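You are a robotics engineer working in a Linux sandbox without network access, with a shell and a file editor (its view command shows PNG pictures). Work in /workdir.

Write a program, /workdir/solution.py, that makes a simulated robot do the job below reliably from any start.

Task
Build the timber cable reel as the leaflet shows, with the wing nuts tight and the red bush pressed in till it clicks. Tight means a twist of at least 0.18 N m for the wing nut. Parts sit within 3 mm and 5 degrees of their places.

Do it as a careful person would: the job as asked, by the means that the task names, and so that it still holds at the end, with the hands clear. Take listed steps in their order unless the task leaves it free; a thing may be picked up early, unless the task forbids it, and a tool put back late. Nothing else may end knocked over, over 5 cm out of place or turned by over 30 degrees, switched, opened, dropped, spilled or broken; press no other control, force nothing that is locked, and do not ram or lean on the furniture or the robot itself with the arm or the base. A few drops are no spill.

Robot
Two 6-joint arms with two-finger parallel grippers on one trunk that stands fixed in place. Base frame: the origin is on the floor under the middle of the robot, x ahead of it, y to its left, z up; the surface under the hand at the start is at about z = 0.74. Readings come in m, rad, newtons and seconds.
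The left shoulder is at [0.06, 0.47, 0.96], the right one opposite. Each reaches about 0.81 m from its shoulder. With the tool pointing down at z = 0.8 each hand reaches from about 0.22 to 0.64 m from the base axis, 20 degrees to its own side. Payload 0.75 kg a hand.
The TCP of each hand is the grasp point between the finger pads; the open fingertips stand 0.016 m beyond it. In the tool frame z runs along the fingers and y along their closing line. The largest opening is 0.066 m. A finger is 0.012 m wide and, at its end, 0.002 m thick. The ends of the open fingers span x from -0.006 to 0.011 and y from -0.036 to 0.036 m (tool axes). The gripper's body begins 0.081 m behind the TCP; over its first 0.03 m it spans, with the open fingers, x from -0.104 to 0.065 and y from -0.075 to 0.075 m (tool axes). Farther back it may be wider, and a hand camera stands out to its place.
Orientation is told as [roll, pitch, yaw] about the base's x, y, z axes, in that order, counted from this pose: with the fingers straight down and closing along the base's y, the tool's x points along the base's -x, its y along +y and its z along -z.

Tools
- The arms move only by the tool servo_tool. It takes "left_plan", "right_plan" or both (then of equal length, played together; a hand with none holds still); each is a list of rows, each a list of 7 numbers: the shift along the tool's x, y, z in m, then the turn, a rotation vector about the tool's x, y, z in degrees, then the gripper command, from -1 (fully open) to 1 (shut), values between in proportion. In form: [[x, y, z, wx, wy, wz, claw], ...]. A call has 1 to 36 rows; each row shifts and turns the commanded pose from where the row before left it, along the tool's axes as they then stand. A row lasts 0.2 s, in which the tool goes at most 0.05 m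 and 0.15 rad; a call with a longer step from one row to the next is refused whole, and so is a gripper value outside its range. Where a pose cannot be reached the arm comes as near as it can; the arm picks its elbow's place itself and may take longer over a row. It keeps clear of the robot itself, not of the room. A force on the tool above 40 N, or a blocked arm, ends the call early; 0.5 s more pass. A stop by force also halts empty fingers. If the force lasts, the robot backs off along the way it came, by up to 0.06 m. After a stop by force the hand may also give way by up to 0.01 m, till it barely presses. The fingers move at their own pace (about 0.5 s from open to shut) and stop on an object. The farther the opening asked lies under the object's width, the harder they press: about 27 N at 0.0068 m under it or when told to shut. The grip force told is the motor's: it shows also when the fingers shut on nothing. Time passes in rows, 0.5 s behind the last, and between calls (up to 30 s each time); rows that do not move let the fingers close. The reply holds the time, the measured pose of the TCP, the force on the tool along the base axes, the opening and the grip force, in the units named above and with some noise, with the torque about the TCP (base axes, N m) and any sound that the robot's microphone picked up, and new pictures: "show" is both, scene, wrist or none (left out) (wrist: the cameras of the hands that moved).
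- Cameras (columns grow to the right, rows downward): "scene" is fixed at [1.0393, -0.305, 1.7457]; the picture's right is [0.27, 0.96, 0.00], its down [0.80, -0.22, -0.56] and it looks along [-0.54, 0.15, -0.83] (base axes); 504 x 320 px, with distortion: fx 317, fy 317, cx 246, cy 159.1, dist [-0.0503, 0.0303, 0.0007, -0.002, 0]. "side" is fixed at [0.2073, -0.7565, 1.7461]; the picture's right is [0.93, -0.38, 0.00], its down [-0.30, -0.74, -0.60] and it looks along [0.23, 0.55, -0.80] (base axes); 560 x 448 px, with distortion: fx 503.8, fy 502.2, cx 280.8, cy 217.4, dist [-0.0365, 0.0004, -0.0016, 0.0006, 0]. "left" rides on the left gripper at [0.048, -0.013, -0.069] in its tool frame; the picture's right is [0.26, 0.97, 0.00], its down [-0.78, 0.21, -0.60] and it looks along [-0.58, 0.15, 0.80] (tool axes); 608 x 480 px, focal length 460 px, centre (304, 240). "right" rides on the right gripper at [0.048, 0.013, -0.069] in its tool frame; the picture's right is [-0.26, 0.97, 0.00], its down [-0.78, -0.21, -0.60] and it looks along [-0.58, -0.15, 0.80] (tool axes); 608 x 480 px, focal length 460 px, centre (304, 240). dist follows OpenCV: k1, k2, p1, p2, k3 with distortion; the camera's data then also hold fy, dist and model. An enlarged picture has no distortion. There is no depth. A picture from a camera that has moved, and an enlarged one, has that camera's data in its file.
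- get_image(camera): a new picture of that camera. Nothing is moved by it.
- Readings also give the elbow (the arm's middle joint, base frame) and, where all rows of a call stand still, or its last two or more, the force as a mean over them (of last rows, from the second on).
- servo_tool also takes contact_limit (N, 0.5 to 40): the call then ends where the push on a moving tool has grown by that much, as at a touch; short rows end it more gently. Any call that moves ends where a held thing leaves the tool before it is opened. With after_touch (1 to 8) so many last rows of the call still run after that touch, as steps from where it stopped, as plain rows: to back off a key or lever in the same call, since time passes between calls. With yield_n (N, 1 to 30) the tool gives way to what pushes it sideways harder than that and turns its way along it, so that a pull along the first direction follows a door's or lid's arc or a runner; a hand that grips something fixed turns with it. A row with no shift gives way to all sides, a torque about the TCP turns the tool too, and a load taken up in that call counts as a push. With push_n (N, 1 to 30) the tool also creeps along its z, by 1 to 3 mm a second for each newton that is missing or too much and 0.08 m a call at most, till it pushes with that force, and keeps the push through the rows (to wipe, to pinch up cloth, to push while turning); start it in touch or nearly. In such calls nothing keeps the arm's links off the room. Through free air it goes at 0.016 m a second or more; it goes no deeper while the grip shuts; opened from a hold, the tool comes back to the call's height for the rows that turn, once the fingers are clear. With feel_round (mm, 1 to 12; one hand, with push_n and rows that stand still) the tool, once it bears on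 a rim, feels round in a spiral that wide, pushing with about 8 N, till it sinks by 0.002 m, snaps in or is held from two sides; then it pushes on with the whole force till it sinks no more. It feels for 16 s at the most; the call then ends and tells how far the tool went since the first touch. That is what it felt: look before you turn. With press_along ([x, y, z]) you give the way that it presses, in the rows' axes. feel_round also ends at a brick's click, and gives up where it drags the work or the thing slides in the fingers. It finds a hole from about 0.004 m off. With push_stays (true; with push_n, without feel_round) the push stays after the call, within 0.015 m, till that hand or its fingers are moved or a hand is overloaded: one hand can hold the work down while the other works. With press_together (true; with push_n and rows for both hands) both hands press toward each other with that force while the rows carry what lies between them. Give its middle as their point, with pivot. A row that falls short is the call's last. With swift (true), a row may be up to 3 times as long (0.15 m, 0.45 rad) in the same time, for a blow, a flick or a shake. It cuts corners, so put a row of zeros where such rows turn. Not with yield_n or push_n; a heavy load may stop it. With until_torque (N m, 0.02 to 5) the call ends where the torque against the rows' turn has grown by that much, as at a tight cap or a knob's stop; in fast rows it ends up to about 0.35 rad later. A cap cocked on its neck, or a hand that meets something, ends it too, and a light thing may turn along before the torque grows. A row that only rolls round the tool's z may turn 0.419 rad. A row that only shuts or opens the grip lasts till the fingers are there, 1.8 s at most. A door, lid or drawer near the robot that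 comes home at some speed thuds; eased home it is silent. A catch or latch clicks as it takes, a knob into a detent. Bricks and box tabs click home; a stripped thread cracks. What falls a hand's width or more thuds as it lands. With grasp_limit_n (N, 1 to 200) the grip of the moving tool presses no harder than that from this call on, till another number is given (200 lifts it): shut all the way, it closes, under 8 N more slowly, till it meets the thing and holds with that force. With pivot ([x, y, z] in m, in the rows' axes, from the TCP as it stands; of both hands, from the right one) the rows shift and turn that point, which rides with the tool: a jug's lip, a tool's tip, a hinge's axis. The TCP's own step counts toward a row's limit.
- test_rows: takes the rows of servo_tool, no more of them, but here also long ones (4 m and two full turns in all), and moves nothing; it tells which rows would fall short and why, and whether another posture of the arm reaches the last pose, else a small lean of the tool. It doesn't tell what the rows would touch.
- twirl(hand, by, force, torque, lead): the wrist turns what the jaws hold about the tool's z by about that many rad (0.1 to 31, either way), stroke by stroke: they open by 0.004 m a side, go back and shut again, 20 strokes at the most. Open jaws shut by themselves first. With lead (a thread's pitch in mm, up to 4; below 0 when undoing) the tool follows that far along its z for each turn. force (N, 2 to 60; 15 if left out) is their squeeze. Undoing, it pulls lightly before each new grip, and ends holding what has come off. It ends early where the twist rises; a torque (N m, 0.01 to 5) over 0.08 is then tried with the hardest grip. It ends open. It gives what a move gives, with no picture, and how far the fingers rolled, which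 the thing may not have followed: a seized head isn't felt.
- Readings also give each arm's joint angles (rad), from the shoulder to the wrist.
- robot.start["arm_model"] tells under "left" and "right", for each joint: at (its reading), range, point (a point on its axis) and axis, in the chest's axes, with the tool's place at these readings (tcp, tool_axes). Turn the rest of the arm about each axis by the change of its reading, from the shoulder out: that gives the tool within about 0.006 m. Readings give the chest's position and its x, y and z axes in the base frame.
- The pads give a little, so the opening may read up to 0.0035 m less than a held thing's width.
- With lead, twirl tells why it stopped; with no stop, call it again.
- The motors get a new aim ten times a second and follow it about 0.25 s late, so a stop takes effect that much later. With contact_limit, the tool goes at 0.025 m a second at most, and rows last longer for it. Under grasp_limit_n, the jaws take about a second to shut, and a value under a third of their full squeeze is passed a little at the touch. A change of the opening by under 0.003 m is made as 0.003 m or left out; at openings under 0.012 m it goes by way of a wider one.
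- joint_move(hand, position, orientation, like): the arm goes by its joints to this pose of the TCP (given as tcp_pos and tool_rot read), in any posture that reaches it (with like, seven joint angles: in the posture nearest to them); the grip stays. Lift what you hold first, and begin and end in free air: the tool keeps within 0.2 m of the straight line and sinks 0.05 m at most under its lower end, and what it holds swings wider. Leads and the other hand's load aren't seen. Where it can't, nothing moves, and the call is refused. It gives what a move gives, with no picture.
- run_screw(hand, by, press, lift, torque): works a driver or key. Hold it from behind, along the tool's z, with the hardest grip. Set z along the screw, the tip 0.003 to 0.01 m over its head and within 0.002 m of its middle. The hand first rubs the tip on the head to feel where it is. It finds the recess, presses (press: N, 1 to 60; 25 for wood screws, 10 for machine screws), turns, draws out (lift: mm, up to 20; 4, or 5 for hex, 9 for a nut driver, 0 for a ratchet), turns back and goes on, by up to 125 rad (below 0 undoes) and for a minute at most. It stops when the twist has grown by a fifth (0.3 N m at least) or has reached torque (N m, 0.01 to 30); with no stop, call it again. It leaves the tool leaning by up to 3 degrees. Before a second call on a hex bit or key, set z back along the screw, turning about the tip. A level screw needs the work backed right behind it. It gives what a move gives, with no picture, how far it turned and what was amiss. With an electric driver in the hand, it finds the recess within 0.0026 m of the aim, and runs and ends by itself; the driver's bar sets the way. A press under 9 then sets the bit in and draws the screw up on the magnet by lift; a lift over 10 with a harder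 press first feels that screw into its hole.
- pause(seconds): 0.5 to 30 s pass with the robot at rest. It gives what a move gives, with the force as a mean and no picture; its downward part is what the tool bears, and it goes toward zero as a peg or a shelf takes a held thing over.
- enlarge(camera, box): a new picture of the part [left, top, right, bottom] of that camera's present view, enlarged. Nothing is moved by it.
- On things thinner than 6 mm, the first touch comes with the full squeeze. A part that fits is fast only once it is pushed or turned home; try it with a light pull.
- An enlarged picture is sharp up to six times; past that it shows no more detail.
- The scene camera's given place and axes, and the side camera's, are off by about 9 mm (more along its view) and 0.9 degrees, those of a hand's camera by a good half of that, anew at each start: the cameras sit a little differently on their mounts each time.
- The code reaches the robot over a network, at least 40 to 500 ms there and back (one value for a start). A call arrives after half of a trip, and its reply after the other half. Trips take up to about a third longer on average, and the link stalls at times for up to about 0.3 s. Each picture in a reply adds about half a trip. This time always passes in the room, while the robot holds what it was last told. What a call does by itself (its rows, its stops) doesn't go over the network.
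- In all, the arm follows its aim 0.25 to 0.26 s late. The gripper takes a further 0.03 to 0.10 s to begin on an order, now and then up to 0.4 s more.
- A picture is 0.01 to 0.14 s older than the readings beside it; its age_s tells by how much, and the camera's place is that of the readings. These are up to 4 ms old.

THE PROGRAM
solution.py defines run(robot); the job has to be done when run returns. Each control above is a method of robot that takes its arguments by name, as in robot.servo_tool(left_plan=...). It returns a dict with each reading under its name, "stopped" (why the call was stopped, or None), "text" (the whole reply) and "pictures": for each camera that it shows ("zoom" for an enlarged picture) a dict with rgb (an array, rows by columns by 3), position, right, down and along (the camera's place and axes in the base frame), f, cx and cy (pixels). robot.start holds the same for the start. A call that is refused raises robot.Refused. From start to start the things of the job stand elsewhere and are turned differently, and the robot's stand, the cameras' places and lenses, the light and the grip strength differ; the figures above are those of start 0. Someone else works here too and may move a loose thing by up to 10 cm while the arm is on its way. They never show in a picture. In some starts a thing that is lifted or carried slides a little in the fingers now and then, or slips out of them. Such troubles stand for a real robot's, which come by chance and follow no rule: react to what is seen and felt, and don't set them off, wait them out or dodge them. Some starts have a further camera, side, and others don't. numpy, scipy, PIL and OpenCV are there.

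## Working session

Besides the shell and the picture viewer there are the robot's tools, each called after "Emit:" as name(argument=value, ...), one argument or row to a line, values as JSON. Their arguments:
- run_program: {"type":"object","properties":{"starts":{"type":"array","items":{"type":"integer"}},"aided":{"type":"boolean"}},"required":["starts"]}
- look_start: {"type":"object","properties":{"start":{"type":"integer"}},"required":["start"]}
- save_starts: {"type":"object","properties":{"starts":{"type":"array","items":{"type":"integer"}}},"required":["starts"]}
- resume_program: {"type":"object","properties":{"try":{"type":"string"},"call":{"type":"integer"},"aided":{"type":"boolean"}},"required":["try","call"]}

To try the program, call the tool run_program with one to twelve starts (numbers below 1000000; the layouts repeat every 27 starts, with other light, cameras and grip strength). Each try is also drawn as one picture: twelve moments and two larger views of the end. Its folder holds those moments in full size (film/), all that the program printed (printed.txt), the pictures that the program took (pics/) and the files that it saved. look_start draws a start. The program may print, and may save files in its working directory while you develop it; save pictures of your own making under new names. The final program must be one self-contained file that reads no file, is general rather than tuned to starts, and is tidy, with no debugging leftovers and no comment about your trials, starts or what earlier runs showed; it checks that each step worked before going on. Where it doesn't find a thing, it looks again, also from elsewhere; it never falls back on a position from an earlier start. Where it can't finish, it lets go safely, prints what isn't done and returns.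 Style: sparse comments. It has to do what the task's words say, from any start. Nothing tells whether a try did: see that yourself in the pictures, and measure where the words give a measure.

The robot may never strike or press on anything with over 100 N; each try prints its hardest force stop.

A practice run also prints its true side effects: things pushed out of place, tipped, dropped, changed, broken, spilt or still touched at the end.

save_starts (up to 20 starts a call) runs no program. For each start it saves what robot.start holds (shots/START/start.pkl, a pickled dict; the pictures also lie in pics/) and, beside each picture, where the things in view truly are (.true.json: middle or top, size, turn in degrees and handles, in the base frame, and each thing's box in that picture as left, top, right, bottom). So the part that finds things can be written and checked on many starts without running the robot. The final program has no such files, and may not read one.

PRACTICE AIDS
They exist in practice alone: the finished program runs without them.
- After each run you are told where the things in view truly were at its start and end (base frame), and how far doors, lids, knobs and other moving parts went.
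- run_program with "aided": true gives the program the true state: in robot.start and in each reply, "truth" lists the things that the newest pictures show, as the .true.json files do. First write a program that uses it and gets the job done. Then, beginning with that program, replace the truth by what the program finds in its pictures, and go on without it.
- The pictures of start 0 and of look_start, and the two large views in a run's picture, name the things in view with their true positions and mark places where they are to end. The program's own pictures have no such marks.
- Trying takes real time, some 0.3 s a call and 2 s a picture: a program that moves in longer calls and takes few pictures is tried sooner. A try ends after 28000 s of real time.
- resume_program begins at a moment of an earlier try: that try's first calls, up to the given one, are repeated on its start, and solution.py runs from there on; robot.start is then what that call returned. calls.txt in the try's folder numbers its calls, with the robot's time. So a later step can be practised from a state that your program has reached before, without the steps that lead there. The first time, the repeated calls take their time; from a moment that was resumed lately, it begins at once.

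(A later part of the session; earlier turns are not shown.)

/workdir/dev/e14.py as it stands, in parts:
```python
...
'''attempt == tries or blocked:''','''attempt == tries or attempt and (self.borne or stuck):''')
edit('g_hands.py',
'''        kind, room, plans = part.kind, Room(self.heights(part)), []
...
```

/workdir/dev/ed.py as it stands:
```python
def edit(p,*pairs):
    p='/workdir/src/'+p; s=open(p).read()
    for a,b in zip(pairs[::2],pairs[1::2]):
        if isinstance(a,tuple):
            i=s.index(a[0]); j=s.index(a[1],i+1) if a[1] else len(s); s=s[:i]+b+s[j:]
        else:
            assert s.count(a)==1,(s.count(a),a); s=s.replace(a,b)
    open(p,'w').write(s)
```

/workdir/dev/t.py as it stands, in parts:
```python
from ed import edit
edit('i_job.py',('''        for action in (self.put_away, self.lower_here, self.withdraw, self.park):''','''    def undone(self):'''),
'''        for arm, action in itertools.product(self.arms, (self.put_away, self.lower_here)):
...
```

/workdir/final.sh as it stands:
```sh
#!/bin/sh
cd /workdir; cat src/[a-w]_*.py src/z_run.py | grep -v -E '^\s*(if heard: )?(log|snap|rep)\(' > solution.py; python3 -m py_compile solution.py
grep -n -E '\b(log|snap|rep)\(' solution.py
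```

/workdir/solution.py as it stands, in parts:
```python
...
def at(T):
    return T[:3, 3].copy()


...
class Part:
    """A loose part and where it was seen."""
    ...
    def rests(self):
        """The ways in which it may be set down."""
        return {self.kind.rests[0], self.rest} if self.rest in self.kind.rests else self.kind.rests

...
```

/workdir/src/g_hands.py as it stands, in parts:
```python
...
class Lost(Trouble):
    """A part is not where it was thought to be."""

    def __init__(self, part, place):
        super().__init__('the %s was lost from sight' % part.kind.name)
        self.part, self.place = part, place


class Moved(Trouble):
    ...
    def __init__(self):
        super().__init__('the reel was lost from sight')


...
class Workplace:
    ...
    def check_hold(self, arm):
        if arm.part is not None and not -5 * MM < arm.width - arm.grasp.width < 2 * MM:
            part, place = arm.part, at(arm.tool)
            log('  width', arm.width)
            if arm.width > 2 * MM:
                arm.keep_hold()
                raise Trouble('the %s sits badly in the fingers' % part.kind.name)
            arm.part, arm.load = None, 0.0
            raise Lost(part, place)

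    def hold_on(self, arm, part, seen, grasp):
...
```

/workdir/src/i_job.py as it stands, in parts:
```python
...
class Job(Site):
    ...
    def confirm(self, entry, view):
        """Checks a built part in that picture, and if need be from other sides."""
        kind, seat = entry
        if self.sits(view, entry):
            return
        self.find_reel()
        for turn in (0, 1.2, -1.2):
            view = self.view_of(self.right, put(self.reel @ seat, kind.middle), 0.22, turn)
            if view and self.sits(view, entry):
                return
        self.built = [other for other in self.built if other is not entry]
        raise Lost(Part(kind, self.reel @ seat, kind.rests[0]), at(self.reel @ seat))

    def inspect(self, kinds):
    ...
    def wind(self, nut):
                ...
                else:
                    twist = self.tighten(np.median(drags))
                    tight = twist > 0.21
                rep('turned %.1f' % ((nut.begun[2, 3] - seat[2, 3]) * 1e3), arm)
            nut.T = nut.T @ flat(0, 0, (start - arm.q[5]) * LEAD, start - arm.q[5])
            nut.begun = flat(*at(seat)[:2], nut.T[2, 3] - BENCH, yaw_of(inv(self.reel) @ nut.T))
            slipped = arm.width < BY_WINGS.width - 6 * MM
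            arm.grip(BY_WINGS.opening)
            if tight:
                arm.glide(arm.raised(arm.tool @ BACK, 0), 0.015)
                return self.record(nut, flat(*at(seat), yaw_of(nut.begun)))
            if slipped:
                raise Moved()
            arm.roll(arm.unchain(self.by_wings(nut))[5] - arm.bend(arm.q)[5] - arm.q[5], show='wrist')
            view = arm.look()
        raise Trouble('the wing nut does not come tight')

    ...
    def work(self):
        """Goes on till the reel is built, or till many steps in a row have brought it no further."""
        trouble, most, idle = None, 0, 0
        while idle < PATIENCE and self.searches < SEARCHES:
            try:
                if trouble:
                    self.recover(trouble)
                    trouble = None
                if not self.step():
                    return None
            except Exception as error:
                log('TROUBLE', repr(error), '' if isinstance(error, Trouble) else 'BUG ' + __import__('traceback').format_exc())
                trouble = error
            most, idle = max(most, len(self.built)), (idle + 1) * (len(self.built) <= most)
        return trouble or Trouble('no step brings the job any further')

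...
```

```bash
cd /workdir; cp solution.py keep/solution_035.py; cp -r src keep/src_035; ls runs/035_start300 runs/035_start300/film; ls runs/035_start300/pics | tail -8; tail -5 runs/035_start300/calls.txt; du -sh runs keep; df -h . | tail -1
python3 - <<'E'
import cv2,numpy as np
ims=[]
for s in range(300,310):
    im=cv2.imread('/workdir/runs/035_start%d/film.png'%s)
    ims.append(im)
print(ims[0].shape)
E
```

```text
runs/035_start300:
calls.txt
film
film.png
pics
printed.txt
solution.py

runs/035_start300/film:
00_0s.png
01_56s.png
02_100s.png
03_200s.png
04_317s.png
05_496s.png
06_692s.png
07_945s.png
08_1168s.png
09_1442s.png
10_1685s.png
11_2062s.png
923_right.json
923_right.png
933_right.json
933_right.png
934_right.json
934_right.png
935_right.json
935_right.png
869 2048.5 s servo_tool
870 2050.6 s servo_tool
871 2053.3 s servo_tool
872 2055.8 s servo_tool
873 2061.3 s servo_tool
9.4G	runs
6.5G	keep
/dev/vda        252G   25G   57G  31% /
(1000, 1280, 3)
```

View /workdir/runs/035_start307/film.png

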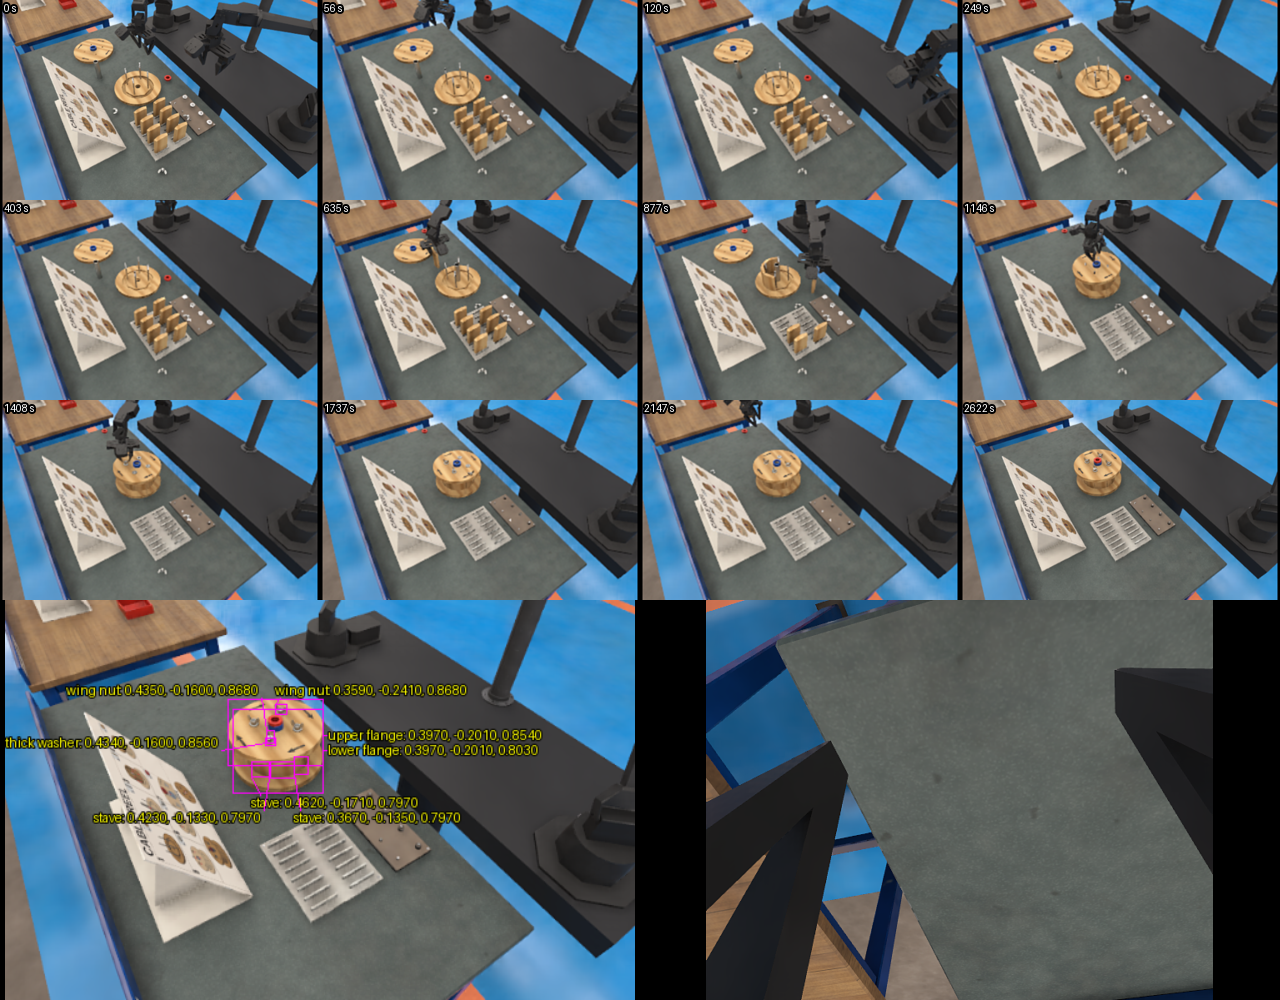

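```bash
cd /workdir; cat > dev/ends.py <<'E'
import cv2,numpy as np,sys,glob,os
ims=[]
for d in sorted(glob.glob('/workdir/runs/%s_start*'%sys.argv[1])):
    fs=sorted(glob.glob(d+'/pics/*_right.png'),key=lambda f:int(os.path.basename(f).split('_')[0]))
    im=cv2.imread(fs[-1])[0:330,94:514].copy()
    cv2.putText(im,d.split('start')[-1],(4,22),0,.8,(0,255,255),2); ims.append(im)
while len(ims)%4: ims.append(ims[0]*0)
cv2.imwrite('/workdir/v/a.png',np.vstack([np.hstack(ims[i:i+4]) for i in range(0,len(ims),4)]))
E
python3 dev/ends.py 035; cat runs/035_start300/pics/935_right.json
```

```text
{"position": [0.343, -0.2589, 1.1069], "right": [-0.3189, 0.9464, -0.0521], "down": [0.8543, 0.3108, 0.4167], "along": [0.4105, 0.0884, -0.9075], "f": 460.5, "cx": 304.0, "cy": 240.0, "age_s": 0.036}
```

View /workdir/v/a.png

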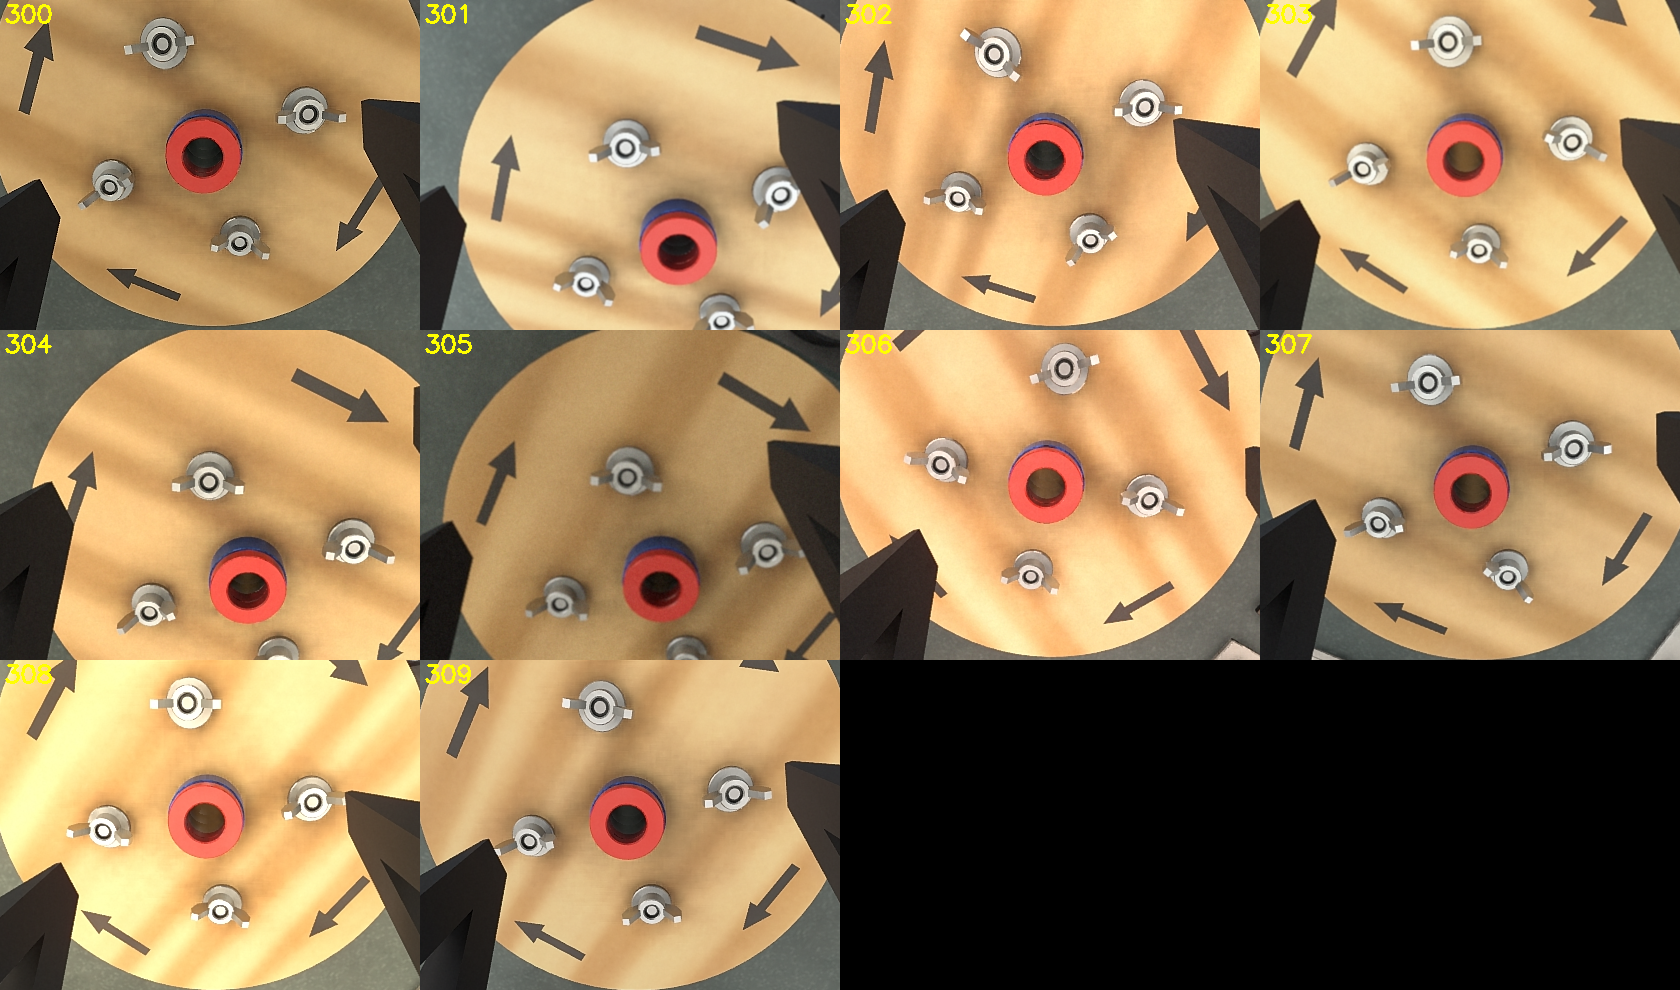

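```bash
cd /workdir/dev; cat > e1.py <<'E'
from ed import edit
edit('g_hands.py',
"""    def __init__(self, part, place):
        super().__init__('the %s was lost from sight' % part.kind.name)
""","""    def __init__(self, part, place, how='was lost from sight'):
        super().__init__('the %s %s' % (part.kind.name, how))
""",
"""            arm.part, arm.load = None, 0.0
            raise Lost(part, place)
""","""            arm.part, arm.load = None, 0.0
            raise Lost(part, place, 'slipped out of the fingers')
""")
edit('i_job.py',
"""        raise Lost(Part(kind, self.reel @ seat, kind.rests[0]), at(self.reel @ seat))
""","""        raise Lost(Part(kind, self.reel @ seat, kind.rests[0]), at(self.reel @ seat), 'is not seen in its seat')
""",
"""            if tight:
                arm.glide""","""            if tight:
                print('A wing nut is tight at %.2f N m.' % twist)
                arm.glide""",
"""                trouble = error
""","""                print('Setback: %s.' % error)
                trouble = error
""")
E
python3 e1.py; cd ..; ./final.sh; diff solution.py keep/solution_035.py; awk 'length>130 {print FILENAME": "FNR": "length}' solution.py
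```

```text
1196:    bright = np.log((view.rgb.min(2) if kind.colour == 'steel' else view.rgb.max(2)).astype(np.float32) + 12)
1388:        r, g, b = np.moveaxis(np.log(blur(colours, 1.0) + 4), 2, 0)
1461,1462c1461,1462
<     def __init__(self, part, place, how='was lost from sight'):
<         super().__init__('the %s %s' % (part.kind.name, how))
---
>     def __init__(self, part, place):
>         super().__init__('the %s was lost from sight' % part.kind.name)
1643c1643
<             raise Lost(part, place, 'slipped out of the fingers')
---
>             raise Lost(part, place)
2196c2196
<         raise Lost(Part(kind, self.reel @ seat, kind.rests[0]), at(self.reel @ seat), 'is not seen in its seat')
---
>         raise Lost(Part(kind, self.reel @ seat, kind.rests[0]), at(self.reel @ seat))
2310d2309
<                 print('A wing nut is tight at %.2f N m.' % twist)
2520d2518
<                 print('Setback: %s.' % error)
solution.py: 1980: 132
solution.py: 2424: 133
```

Emit:
run_program(
  starts=[310,311,312,313,314,315,316,317,318],
  aided=false,
)

```text
start 310: the program ran to its end; ended at 1868 s after 887 calls; force stops 0; side effects: none; picture: runs/036_start310/film.png
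truly, at the start (base frame, m): lower flange middle [0.437, -0.057, 0.803], turned -85.0 degrees; spindle tube middle [0.564, -0.258, 0.797], turned -79.0 degrees; upper flange middle [0.411, -0.461, 0.756], turned 110.0 degrees; stave middle [0.435, 0.157, 0.796], turned -90.0 degrees; stave middle [0.435, 0.209, 0.796], turned -90.0 degrees; stave middle [0.435, 0.261, 0.796], turned -90.0 degrees; stave middle [0.435, 0.313, 0.796], turned -90.0 degrees; stave middle [0.53, 0.157, 0.796], turned -90.0 degrees; stave middle [0.53, 0.209, 0.796], turned -90.0 degrees; stave middle [0.53, 0.261, 0.796], turned -90.0 degrees; stave middle [0.53, 0.313, 0.796], turned -90.0 degrees; thick washer middle [0.275, 0.145, 0.758], turned -90.0 degrees; thick washer middle [0.275, 0.205, 0.758], turned -90.0 degrees; thick washer middle [0.275, 0.265, 0.758], turned -90.0 degrees; thick washer middle [0.275, 0.325, 0.758], turned -90.0 degrees; wing nut middle [0.349, 0.429, 0.748], turned 5.0 degrees
truly, at the end (base frame, m): lower flange middle [0.372, -0.183, 0.803], turned -80.0 degrees; spindle tube middle [0.373, -0.183, 0.804], turned 86.0 degrees; upper flange middle [0.372, -0.182, 0.854], turned 100.0 degrees; stave middle [0.357, -0.253, 0.797], turned -102.0 degrees; stave middle [0.412, -0.243, 0.797], turned -57.0 degrees; stave middle [0.433, -0.144, 0.797], turned 33.0 degrees; stave middle [0.334, -0.121, 0.797], turned 122.0 degrees; stave middle [0.443, -0.198, 0.797], turned -12.0 degrees; stave middle [0.388, -0.112, 0.797], turned 77.0 degrees; stave middle [0.302, -0.168, 0.797], turned 168.0 degrees; stave middle [0.312, -0.222, 0.797], turned -147.0 degrees; thick washer middle [0.419, -0.214, 0.856], turned -86.0 degrees; thick washer middle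 [0.404, -0.136, 0.856], turned -72.0 degrees; thick washer middle [0.341, -0.228, 0.856], turned -87.0 degrees; wing nut middle [0.34, -0.229, 0.868], turned -51.0 degrees; wing nut middle [0.404, -0.137, 0.868], turned -51.0 degrees
Setback: the tube is not seen in its seat.
A wing nut is tight at 0.23 N m.
A wing nut is tight at 0.23 N m.
A wing nut is tight at 0.27 N m.
A wing nut is tight at 0.21 N m.
The reel is built.

start 311: the program ran to its end; ended at 1839 s after 872 calls; force stops 0; side effects: none; picture: runs/036_start311/film.png
truly, at the start (base frame, m): lower flange middle [0.388, 0.041, 0.803], turned -87.0 degrees; spindle tube middle [0.58, -0.067, 0.797], turned -59.0 degrees; upper flange middle [0.491, -0.333, 0.756], turned -85.0 degrees; stave middle [0.435, 0.257, 0.796], turned -90.0 degrees; stave middle [0.435, 0.309, 0.796], turned -90.0 degrees; stave middle [0.435, 0.361, 0.796], turned -90.0 degrees; stave middle [0.435, 0.413, 0.796], turned -90.0 degrees; stave middle [0.53, 0.257, 0.796], turned -90.0 degrees; stave middle [0.53, 0.309, 0.796], turned -90.0 degrees; stave middle [0.53, 0.361, 0.796], turned -90.0 degrees; stave middle [0.53, 0.413, 0.796], turned -90.0 degrees; thick washer middle [0.275, 0.245, 0.758], turned -90.0 degrees; thick washer middle [0.275, 0.305, 0.758], turned -90.0 degrees; thick washer middle [0.275, 0.365, 0.758], turned -90.0 degrees; thick washer middle [0.275, 0.425, 0.758], turned -90.0 degrees; wing nut middle [0.326, 0.29, 0.756], turned -169.0 degrees
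truly, at the end (base frame, m): lower flange middle [0.324, -0.124, 0.803], turned -85.0 degrees; spindle tube middle [0.323, -0.124, 0.804], turned 9.0 degrees; upper flange middle [0.324, -0.124, 0.854], turned -85.0 degrees; stave middle [0.302, -0.192, 0.797], turned -107.0 degrees; stave middle [0.357, -0.188, 0.797], turned -62.0 degrees; stave middle [0.346, -0.055, 0.797], turned 73.0 degrees; stave middle [0.255, -0.103, 0.797], turned 163.0 degrees; stave middle [0.393, -0.145, 0.797], turned -17.0 degrees; stave middle [0.388, -0.09, 0.797], turned 28.0 degrees; stave middle [0.29, -0.06, 0.797], turned 118.0 degrees; stave middle [0.26, -0.158, 0.797], turned -152.0 degrees; thick washer middle [0.366, -0.159, 0.856], turned -93.0 degrees; thick washer middle [0.359, -0.081, 0.856], turned -92.0 degrees; thick washer middle [0.28, -0.088, 0.856], turned -85.0 degrees; wing nut middle [0.359, -0.08, 0.868], turned 110.0 degrees; wing nut middle [0.28, -0.088, 0.868], turned -56.0 degrees
A wing nut is tight at 0.30 N m.
A wing nut is tight at 0.29 N m.
A wing nut is tight at 0.30 N m.
A wing nut is tight at 0.35 N m.
The reel is built.

start 312: the program ran to its end; ended at 1822 s after 883 calls; force stops 0; side effects: none; picture: runs/036_start312/film.png
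truly, at the start (base frame, m): lower flange middle [0.446, -0.106, 0.803], turned -92.0 degrees; spindle tube middle [0.558, -0.263, 0.797], turned -111.0 degrees; upper flange middle [0.414, -0.513, 0.756], turned -106.0 degrees; stave middle [0.435, 0.107, 0.796], turned -90.0 degrees; stave middle [0.435, 0.159, 0.796], turned -90.0 degrees; stave middle [0.435, 0.211, 0.796], turned -90.0 degrees; stave middle [0.435, 0.263, 0.796], turned -90.0 degrees; stave middle [0.53, 0.107, 0.796], turned -90.0 degrees; stave middle [0.53, 0.159, 0.796], turned -90.0 degrees; stave middle [0.53, 0.211, 0.796], turned -90.0 degrees; stave middle [0.53, 0.263, 0.796], turned -90.0 degrees; thick washer middle [0.275, 0.095, 0.758], turned -90.0 degrees; thick washer middle [0.275, 0.155, 0.758], turned -90.0 degrees; thick washer middle [0.275, 0.215, 0.758], turned -90.0 degrees; thick washer middle [0.275, 0.275, 0.758], turned -90.0 degrees; wing nut middle [0.512, 0.062, 0.747], turned 35.0 degrees
truly, at the end (base frame, m): lower flange middle [0.378, -0.207, 0.803], turned -79.0 degrees; spindle tube middle [0.377, -0.207, 0.804], turned -98.0 degrees; upper flange middle [0.378, -0.207, 0.854], turned -78.0 degrees; stave middle [0.364, -0.278, 0.797], turned -101.0 degrees; stave middle [0.418, -0.267, 0.797], turned -56.0 degrees; stave middle [0.437, -0.166, 0.797], turned 35.0 degrees; stave middle [0.338, -0.147, 0.797], turned 124.0 degrees; stave middle [0.448, -0.221, 0.797], turned -11.0 degrees; stave middle [0.392, -0.136, 0.797], turned 79.0 degrees; stave middle [0.307, -0.193, 0.797], turned 169.0 degrees; stave middle [0.318, -0.248, 0.797], turned -145.0 degrees; thick washer middle [0.425, -0.237, 0.856], turned -86.0 degrees; thick washer middle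 [0.409, -0.159, 0.856], turned -88.0 degrees; thick washer middle [0.331, -0.176, 0.856], turned -70.0 degrees; thick washer middle [0.347, -0.254, 0.856], turned -87.0 degrees; wing nut middle [0.409, -0.16, 0.868], turned -92.0 degrees
A wing nut is tight at 0.27 N m.
Setback: the wing nut has turned in the fingers.
Setback: there is no room to set the wing nut down.
Setback: there is no room to set the wing nut down.
Setback: there is no room to set the wing nut down.
Setback: there is no room to set the wing nut down.
Setback: there is no room to set the wing nut down.
Setback: the wing nut was lost from sight.
Setback: the fingers do not get round the wing nut.
A wing nut is tight at 0.29 N m.
A wing nut is tight at 0.23 N m.
A wing nut is tight at 0.26 N m.
The reel is built.

start 313: the program ran to its end; ended at 2523 s after 1116 calls; force stops 1, the hardest at 40 N; side effects: none; picture: runs/036_start313/film.png
truly, at the start (base frame, m): lower flange middle [0.444, -0.107, 0.803], turned -92.0 degrees; spindle tube middle [0.512, -0.302, 0.797], turned -88.0 degrees; upper flange middle [0.508, -0.489, 0.756], turned 75.0 degrees; stave middle [0.435, 0.107, 0.796], turned -90.0 degrees; stave middle [0.435, 0.159, 0.796], turned -90.0 degrees; stave middle [0.435, 0.211, 0.796], turned -90.0 degrees; stave middle [0.435, 0.263, 0.796], turned -90.0 degrees; stave middle [0.53, 0.107, 0.796], turned -90.0 degrees; stave middle [0.53, 0.159, 0.796], turned -90.0 degrees; stave middle [0.53, 0.211, 0.796], turned -90.0 degrees; stave middle [0.53, 0.263, 0.796], turned -90.0 degrees; thick washer middle [0.275, 0.095, 0.758], turned -90.0 degrees; thick washer middle [0.275, 0.155, 0.758], turned -90.0 degrees; thick washer middle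 [0.275, 0.215, 0.758], turned -90.0 degrees; thick washer middle [0.275, 0.275, 0.758], turned -90.0 degrees; wing nut middle [0.582, 0.375, 0.748], turned 66.0 degrees
truly, at the end (base frame, m): lower flange middle [0.373, -0.218, 0.803], turned -91.0 degrees; spindle tube middle [0.373, -0.218, 0.804], turned -85.0 degrees; upper flange middle [0.373, -0.218, 0.854], turned 89.0 degrees; stave middle [0.344, -0.284, 0.797], turned -113.0 degrees; stave middle [0.4, -0.285, 0.797], turned -68.0 degrees; stave middle [0.44, -0.192, 0.797], turned 21.0 degrees; stave middle [0.347, -0.151, 0.797], turned 112.0 degrees; stave middle [0.439, -0.247, 0.797], turned -23.0 degrees; stave middle [0.402, -0.152, 0.797], turned 66.0 degrees; stave middle [0.307, -0.188, 0.797], turned 156.0 degrees; stave middle [0.306, -0.244, 0.797], turned -159.0 degrees; thick washer middle [0.412, -0.258, 0.856], turned -99.0 degrees; thick washer middle [0.414, -0.179, 0.856], turned -97.0 degrees; thick washer middle [0.334, -0.177, 0.856], turned -78.0 degrees; thick washer middle [0.333, -0.257, 0.856], turned -114.0 degrees; wing nut middle [0.334, -0.178, 0.868], turned -13.0 degrees
A wing nut is tight at 0.24 N m.
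Setback: the fingers missed the wing nut.
Setback: the right arm was stopped on its way.
Setback: the wing nut was lost from sight.
Setback: the fingers missed the wing nut.
Setback: the fingers missed the wing nut.
Setback: the fingers missed the wing nut.
Setback: the fingers missed the wing nut.
Setback: the wing nut was lost from sight.
Setback: the fingers missed the wing nut.
Setback: the wing nut was lost from sight.
A wing nut is tight at 0.31 N m.
A wing nut is tight at 0.33 N m.
Setback: no hand can move the wing nut.
Setback: no hand can move the wing nut.
Setback: the wing nut was lost from sight.
A wing nut is tight at 0.31 N m.
The reel is built.

start 314: the program ran to its end; ended at 1927 s after 849 calls; force stops 0; side effects: none; picture: runs/036_start314/film.png
truly, at the start (base frame, m): lower flange middle [0.513, -0.205, 0.803], turned -92.0 degrees; spindle tube middle [0.54, -0.417, 0.797], turned -112.0 degrees; upper flange middle [0.521, -0.592, 0.756], turned 8.0 degrees; stave middle [0.485, 0.007, 0.796], turned -90.0 degrees; stave middle [0.485, 0.059, 0.796], turned -90.0 degrees; stave middle [0.485, 0.111, 0.796], turned -90.0 degrees; stave middle [0.485, 0.163, 0.796], turned -90.0 degrees; stave middle [0.58, 0.007, 0.796], turned -90.0 degrees; stave middle [0.58, 0.059, 0.796], turned -90.0 degrees; stave middle [0.58, 0.111, 0.796], turned -90.0 degrees; stave middle [0.58, 0.163, 0.796], turned -90.0 degrees; thick washer middle [0.325, -0.005, 0.758], turned -90.0 degrees; thick washer middle [0.325, 0.055, 0.758], turned -90.0 degrees; thick washer middle [0.325, 0.115, 0.758], turned -90.0 degrees; thick washer middle [0.325, 0.175, 0.758], turned -90.0 degrees; wing nut middle [0.484, -0.041, 0.748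], turned 38.0 degrees
truly, at the end (base frame, m): lower flange middle [0.466, -0.278, 0.803], turned -99.0 degrees; spindle tube middle [0.466, -0.278, 0.804], turned -88.0 degrees; upper flange middle [0.466, -0.278, 0.854], turned -9.0 degrees; stave middle [0.429, -0.34, 0.797], turned -121.0 degrees; stave middle [0.483, -0.348, 0.797], turned -76.0 degrees; stave middle [0.536, -0.26, 0.797], turned 14.0 degrees; stave middle [0.449, -0.208, 0.797], turned 104.0 degrees; stave middle [0.528, -0.315, 0.797], turned -31.0 degrees; stave middle [0.503, -0.216, 0.797], turned 59.0 degrees; stave middle [0.405, -0.239, 0.797], turned 148.0 degrees; stave middle [0.396, -0.296, 0.797], turned -166.0 degrees; thick washer middle [0.499, -0.323, 0.856], turned -102.0 degrees; thick washer middle [0.433, -0.233, 0.856], turned -91.0 degrees; thick washer middle [0.511, -0.245, 0.856], turned -90.0 degrees; thick washer middle [0.421, -0.311, 0.856], turned -133.0 degrees; wing nut middle [0.511, -0.245, 0.868], turned -99.0 degrees
Setback: the fingers missed the wing nut.
Setback: the reel was lost from sight.
Setback: the wing nut has moved to where this hold has no room.
Setback: the fingers missed the washer.
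A wing nut is tight at 0.29 N m.
Setback: the fingers do not get round the wing nut.
A wing nut is tight at 0.29 N m.
A wing nut is tight at 0.29 N m.
Setback: no hand can move the wing nut.
Setback: no hand can move the wing nut.
Setback: the wing nut was lost from sight.
Setback: no hand can move the wing nut.
Setback: no hand can move the wing nut.
Setback: the wing nut was lost from sight.
Setback: no hand can move the wing nut.
Setback: no hand can move the wing nut.
Setback: the wing nut was lost from sight.
Setback: no hand can move the wing nut.
Setback: no hand can move the wing nut.
Setback: the wing nut was lost from sight.
Setback: no hand can move the wing nut.
Setback: no hand can move the wing nut.
Setback: the wing nut was lost from sight.
Setback: no hand can move the wing nut.
Setback: no hand can move the wing nut.
Setback: the wing nut was lost from sight.
Setback: no hand can move the wing nut.
Setback: no hand can move the wing nut.
Setback: the wing nut was lost from sight.
Setback: no hand can move the wing nut.
Setback: no hand can move the wing nut.
Setback: the wing nut was lost from sight.
Setback: no hand can move the wing nut.
Setback: no hand can move the wing nut.
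Setback: the wing nut was lost from sight.
Setback: no hand can move the wing nut.
Setback: no hand can move the wing nut.
Setback: the wing nut was lost from sight.
Setback: no hand can move the wing nut.
Setback: no hand can move the wing nut.
Setback: the wing nut was lost from sight.
Setback: no hand can move the wing nut.
Setback: no hand can move the wing nut.
Setback: the wing nut was lost from sight.
Setback: no hand can move the wing nut.
Setback: no hand can move the wing nut.
Setback: the wing nut was lost from sight.
Setback: no hand can move the wing nut.
Not done: 1 x wing nut, 1 x bush (no hand can move the wing nut).

start 315: the program ran to its end; ended at 1626 s after 832 calls; force stops 0; side effects: none; picture: runs/036_start315/film.png
truly, at the start (base frame, m): lower flange middle [0.438, -0.192, 0.803], turned -88.0 degrees; spindle tube middle [0.542, -0.354, 0.797], turned -87.0 degrees; upper flange middle [0.379, -0.623, 0.756], turned -23.0 degrees; stave middle [0.435, 0.007, 0.796], turned -90.0 degrees; stave middle [0.435, 0.059, 0.796], turned -90.0 degrees; stave middle [0.435, 0.111, 0.796], turned -90.0 degrees; stave middle [0.435, 0.163, 0.796], turned -90.0 degrees; stave middle [0.53, 0.007, 0.796], turned -90.0 degrees; stave middle [0.53, 0.059, 0.796], turned -90.0 degrees; stave middle [0.53, 0.111, 0.796], turned -90.0 degrees; stave middle [0.53, 0.163, 0.796], turned -90.0 degrees; thick washer middle [0.275, -0.005, 0.758], turned -90.0 degrees; thick washer middle [0.275, 0.055, 0.758], turned -90.0 degrees; thick washer middle [0.275, 0.115, 0.758], turned -90.0 degrees; thick washer middle [0.275, 0.175, 0.758], turned -90.0 degrees; wing nut middle [0.263, -0.077, 0.748], turned -54.0 degrees
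truly, at the end (base frame, m): lower flange middle [0.414, -0.223, 0.803], turned -91.0 degrees; spindle tube middle [0.414, -0.223, 0.804], turned -87.0 degrees; upper flange middle [0.414, -0.224, 0.854], turned -2.0 degrees; stave middle [0.385, -0.289, 0.797], turned -114.0 degrees; stave middle [0.441, -0.291, 0.797], turned -69.0 degrees; stave middle [0.482, -0.198, 0.797], turned 21.0 degrees; stave middle [0.389, -0.155, 0.797], turned 110.0 degrees; stave middle [0.48, -0.253, 0.797], turned -24.0 degrees; stave middle [0.444, -0.158, 0.797], turned 66.0 degrees; stave middle [0.348, -0.194, 0.797], turned 156.0 degrees; stave middle [0.347, -0.249, 0.797], turned -159.0 degrees; thick washer middle [0.453, -0.264, 0.856], turned -98.0 degrees; thick washer middle [0.455, -0.185, 0.856], turned -101.0 degrees; thick washer middle [0.375, -0.183, 0.856], turned -100.0 degrees; thick washer middle [0.374, -0.262, 0.856], turned -101.0 degrees; wing nut middle [0.453, -0.264, 0.868], turned -73.0 degrees
A wing nut is tight at 0.29 N m.
A wing nut is tight at 0.28 N m.
A wing nut is tight at 0.29 N m.
A wing nut is tight at 0.28 N m.
The reel is built.

start 316: the program ran to its end; ended at 1916 s after 962 calls; force stops 0; side effects: none; picture: runs/036_start316/film.png
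truly, at the start (base frame, m): lower flange middle [0.43, -0.15, 0.803], turned -90.0 degrees; spindle tube middle [0.559, -0.314, 0.797], turned -73.0 degrees; upper flange middle [0.407, -0.557, 0.756], turned -163.0 degrees; stave middle [0.435, 0.057, 0.796], turned -90.0 degrees; stave middle [0.435, 0.109, 0.796], turned -90.0 degrees; stave middle [0.435, 0.161, 0.796], turned -90.0 degrees; stave middle [0.435, 0.213, 0.796], turned -90.0 degrees; stave middle [0.53, 0.057, 0.796], turned -90.0 degrees; stave middle [0.53, 0.109, 0.796], turned -90.0 degrees; stave middle [0.53, 0.161, 0.796], turned -90.0 degrees; stave middle [0.53, 0.213, 0.796], turned -90.0 degrees; thick washer middle [0.275, 0.045, 0.758], turned -90.0 degrees; thick washer middle [0.275, 0.105, 0.758], turned -90.0 degrees; thick washer middle [0.275, 0.165, 0.758], turned -90.0 degrees; thick washer middle [0.275, 0.225, 0.758], turned -90.0 degrees; wing nut middle [0.326, 0.107, 0.756], turned 10.0 degrees
truly, at the end (base frame, m): lower flange middle [0.388, -0.208, 0.803], turned -96.0 degrees; spindle tube middle [0.388, -0.208, 0.804], turned -119.0 degrees; upper flange middle [0.388, -0.208, 0.854], turned 174.0 degrees; stave middle [0.353, -0.271, 0.797], turned -118.0 degrees; stave middle [0.408, -0.277, 0.797], turned -73.0 degrees; stave middle [0.457, -0.187, 0.797], turned 17.0 degrees; stave middle [0.368, -0.139, 0.797], turned 107.0 degrees; stave middle [0.452, -0.242, 0.797], turned -28.0 degrees; stave middle [0.423, -0.144, 0.797], turned 62.0 degrees; stave middle [0.325, -0.174, 0.797], turned 152.0 degrees; stave middle [0.319, -0.228, 0.797], turned -163.0 degrees; thick washer middle [0.424, -0.251, 0.856], turned -105.0 degrees; thick washer middle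 [0.431, -0.172, 0.856], turned -103.0 degrees; thick washer middle [0.352, -0.165, 0.856], turned -103.0 degrees; thick washer middle [0.345, -0.244, 0.856], turned -89.0 degrees; wing nut middle [0.432, -0.173, 0.868], turned -86.0 degrees
Setback: the stave does not go in.
Setback: the tube is not seen in its seat.
A wing nut is tight at 0.27 N m.
A wing nut is tight at 0.29 N m.
A wing nut is tight at 0.32 N m.
Setback: the wing nut was lost from sight.
A wing nut is tight at 0.30 N m.
The reel is built.

start 317: the program ran to its end; ended at 3221 s after 692 calls; force stops 0; side effects: none; picture: runs/036_start317/film.png
truly, at the start (base frame, m): lower flange middle [0.316, -0.107, 0.803], turned -8.0 degrees; spindle tube middle [0.499, -0.197, 0.797], turned -65.0 degrees; upper flange middle [0.401, -0.438, 0.756], turned -100.0 degrees; stave middle [0.385, 0.107, 0.796], turned -90.0 degrees; stave middle [0.385, 0.159, 0.796], turned -90.0 degrees; stave middle [0.385, 0.211, 0.796], turned -90.0 degrees; stave middle [0.385, 0.263, 0.796], turned -90.0 degrees; stave middle [0.48, 0.107, 0.796], turned -90.0 degrees; stave middle [0.48, 0.159, 0.796], turned -90.0 degrees; stave middle [0.48, 0.211, 0.796], turned -90.0 degrees; stave middle [0.48, 0.263, 0.796], turned -90.0 degrees; thick washer middle [0.225, 0.095, 0.758], turned -90.0 degrees; thick washer middle [0.225, 0.155, 0.758], turned -90.0 degrees; thick washer middle [0.225, 0.215, 0.758], turned -90.0 degrees; thick washer middle [0.225, 0.275, 0.758], turned -90.0 degrees; wing nut middle [0.588, 0.158, 0.748], turned -103.0 degrees
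truly, at the end (base frame, m): lower flange middle [0.315, -0.108, 0.803], turned -7.0 degrees; spindle tube middle [0.315, -0.109, 0.804], turned -77.0 degrees; upper flange middle [0.401, -0.438, 0.756], turned -100.0 degrees; stave middle [0.333, -0.178, 0.797], turned -75.0 degrees; stave middle [0.377, -0.145, 0.797], turned -30.0 degrees; stave middle [0.352, -0.046, 0.797], turned 60.0 degrees; stave middle [0.194, -0.019, 0.758], turned 150.0 degrees; stave middle [0.385, -0.091, 0.797], turned 15.0 degrees; stave middle [0.298, -0.038, 0.797], turned 104.0 degrees; stave middle [0.253, -0.071, 0.797], turned 149.0 degrees; stave middle [0.246, -0.129, 0.797], turned -164.0 degrees; thick washer middle [0.225, 0.095, 0.758], turned -90.0 degrees; thick washer middle [0.225, 0.155, 0.758], turned -90.0 degrees; thick washer middle [0.225, 0.215, 0.758], turned -90.0 degrees; thick washer middle [0.225, 0.275, 0.758], turned -90.0 degrees; wing nut middle [0.588, 0.158, 0.748], turned -103.0 degrees
Setback: the stave slipped out of the fingers.
Setback: the stave slipped out of the fingers.
Setback: no hand can move the stave.
Setback: no hand can move the stave.
Setback: the stave was lost from sight.
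Setback: no hand can move the stave.
Setback: no hand can move the stave.
Setback: the stave was lost from sight.
Setback: no hand can move the stave.
Setback: no hand can move the stave.
Setback: the stave was lost from sight.
Setback: no hand can move the stave.
Setback: no hand can move the stave.
Setback: the stave was lost from sight.
Setback: no hand can move the stave.
Setback: no hand can move the stave.
Setback: the stave was lost from sight.
Setback: no hand can move the stave.
Setback: no hand can move the stave.
Setback: the stave was lost from sight.
Setback: no hand can move the stave.
Setback: no hand can move the stave.
Setback: the stave was lost from sight.
Setback: no hand can move the stave.
Setback: no hand can move the stave.
Setback: the stave was lost from sight.
Setback: a stave cannot be found.
Setback: a stave cannot be found.
Setback: a stave cannot be found.
Not done: 1 x stave, 1 x upper flange, 4 x washer, 4 x wing nut, 1 x bush (a stave cannot be found).

start 318: the program ran to its end; ended at 2016 s after 891 calls; force stops 0; side effects: none; picture: runs/036_start318/film.png
truly, at the start (base frame, m): lower flange middle [0.455, -0.198, 0.803], turned -94.0 degrees; spindle tube middle [0.57, -0.378, 0.797], turned -89.0 degrees; upper flange middle [0.407, -0.524, 0.756], turned -84.0 degrees; stave middle [0.435, 0.007, 0.796], turned -90.0 degrees; stave middle [0.435, 0.059, 0.796], turned -90.0 degrees; stave middle [0.435, 0.111, 0.796], turned -90.0 degrees; stave middle [0.435, 0.163, 0.796], turned -90.0 degrees; stave middle [0.53, 0.007, 0.796], turned -90.0 degrees; stave middle [0.53, 0.059, 0.796], turned -90.0 degrees; stave middle [0.53, 0.111, 0.796], turned -90.0 degrees; stave middle [0.53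, 0.163, 0.796], turned -90.0 degrees; thick washer middle [0.275, -0.005, 0.758], turned -90.0 degrees; thick washer middle [0.275, 0.055, 0.758], turned -90.0 degrees; thick washer middle [0.275, 0.115, 0.758], turned -90.0 degrees; thick washer middle [0.275, 0.175, 0.758], turned -90.0 degrees; wing nut middle [0.335, 0.122, 0.756], turned -58.0 degrees
truly, at the end (base frame, m): lower flange middle [0.417, -0.22, 0.803], turned -106.0 degrees; spindle tube middle [0.417, -0.22, 0.804], turned -99.0 degrees; upper flange middle [0.417, -0.22, 0.854], turned -106.0 degrees; stave middle [0.372, -0.277, 0.797], turned -128.0 degrees; stave middle [0.424, -0.292, 0.797], turned -84.0 degrees; stave middle [0.489, -0.212, 0.797], turned 7.0 degrees; stave middle [0.408, -0.149, 0.797], turned 97.0 degrees; stave middle [0.473, -0.265, 0.797], turned -38.0 degrees; stave middle [0.462, -0.164, 0.797], turned 52.0 degrees; stave middle [0.36, -0.176, 0.797], turned 142.0 degrees; stave middle [0.345, -0.229, 0.797], turned -173.0 degrees; thick washer middle [0.445, -0.269, 0.856], turned -115.0 degrees; thick washer middle [0.465, -0.192, 0.856], turned -113.0 degrees; thick washer middle [0.389, -0.171, 0.856], turned -112.0 degrees; thick washer middle [0.368, -0.247, 0.856], turned -112.0 degrees; wing nut middle [0.466, -0.193, 0.868], turned 93.0 degrees
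Setback: the upper flange does not go in.
Setback: the upper flange slipped out of the fingers.
A wing nut is tight at 0.29 N m.
A wing nut is tight at 0.22 N m.
A wing nut is tight at 0.28 N m.
A wing nut is tight at 0.29 N m.
The reel is built.
```

```bash
cd /workdir; cp solution.py keep/solution_036.py; cp -r src keep/src_036; for s in 310 311 312 313 314 315 316 317 318; do cp -r runs/036_start$s keep/; done; ls runs/036_start314/pics | wc -l; ls runs/036_start317/pics | wc -l; df -h . | tail -1
```

```text
430
728
/dev/vda        252G   27G   55G  33% /
```

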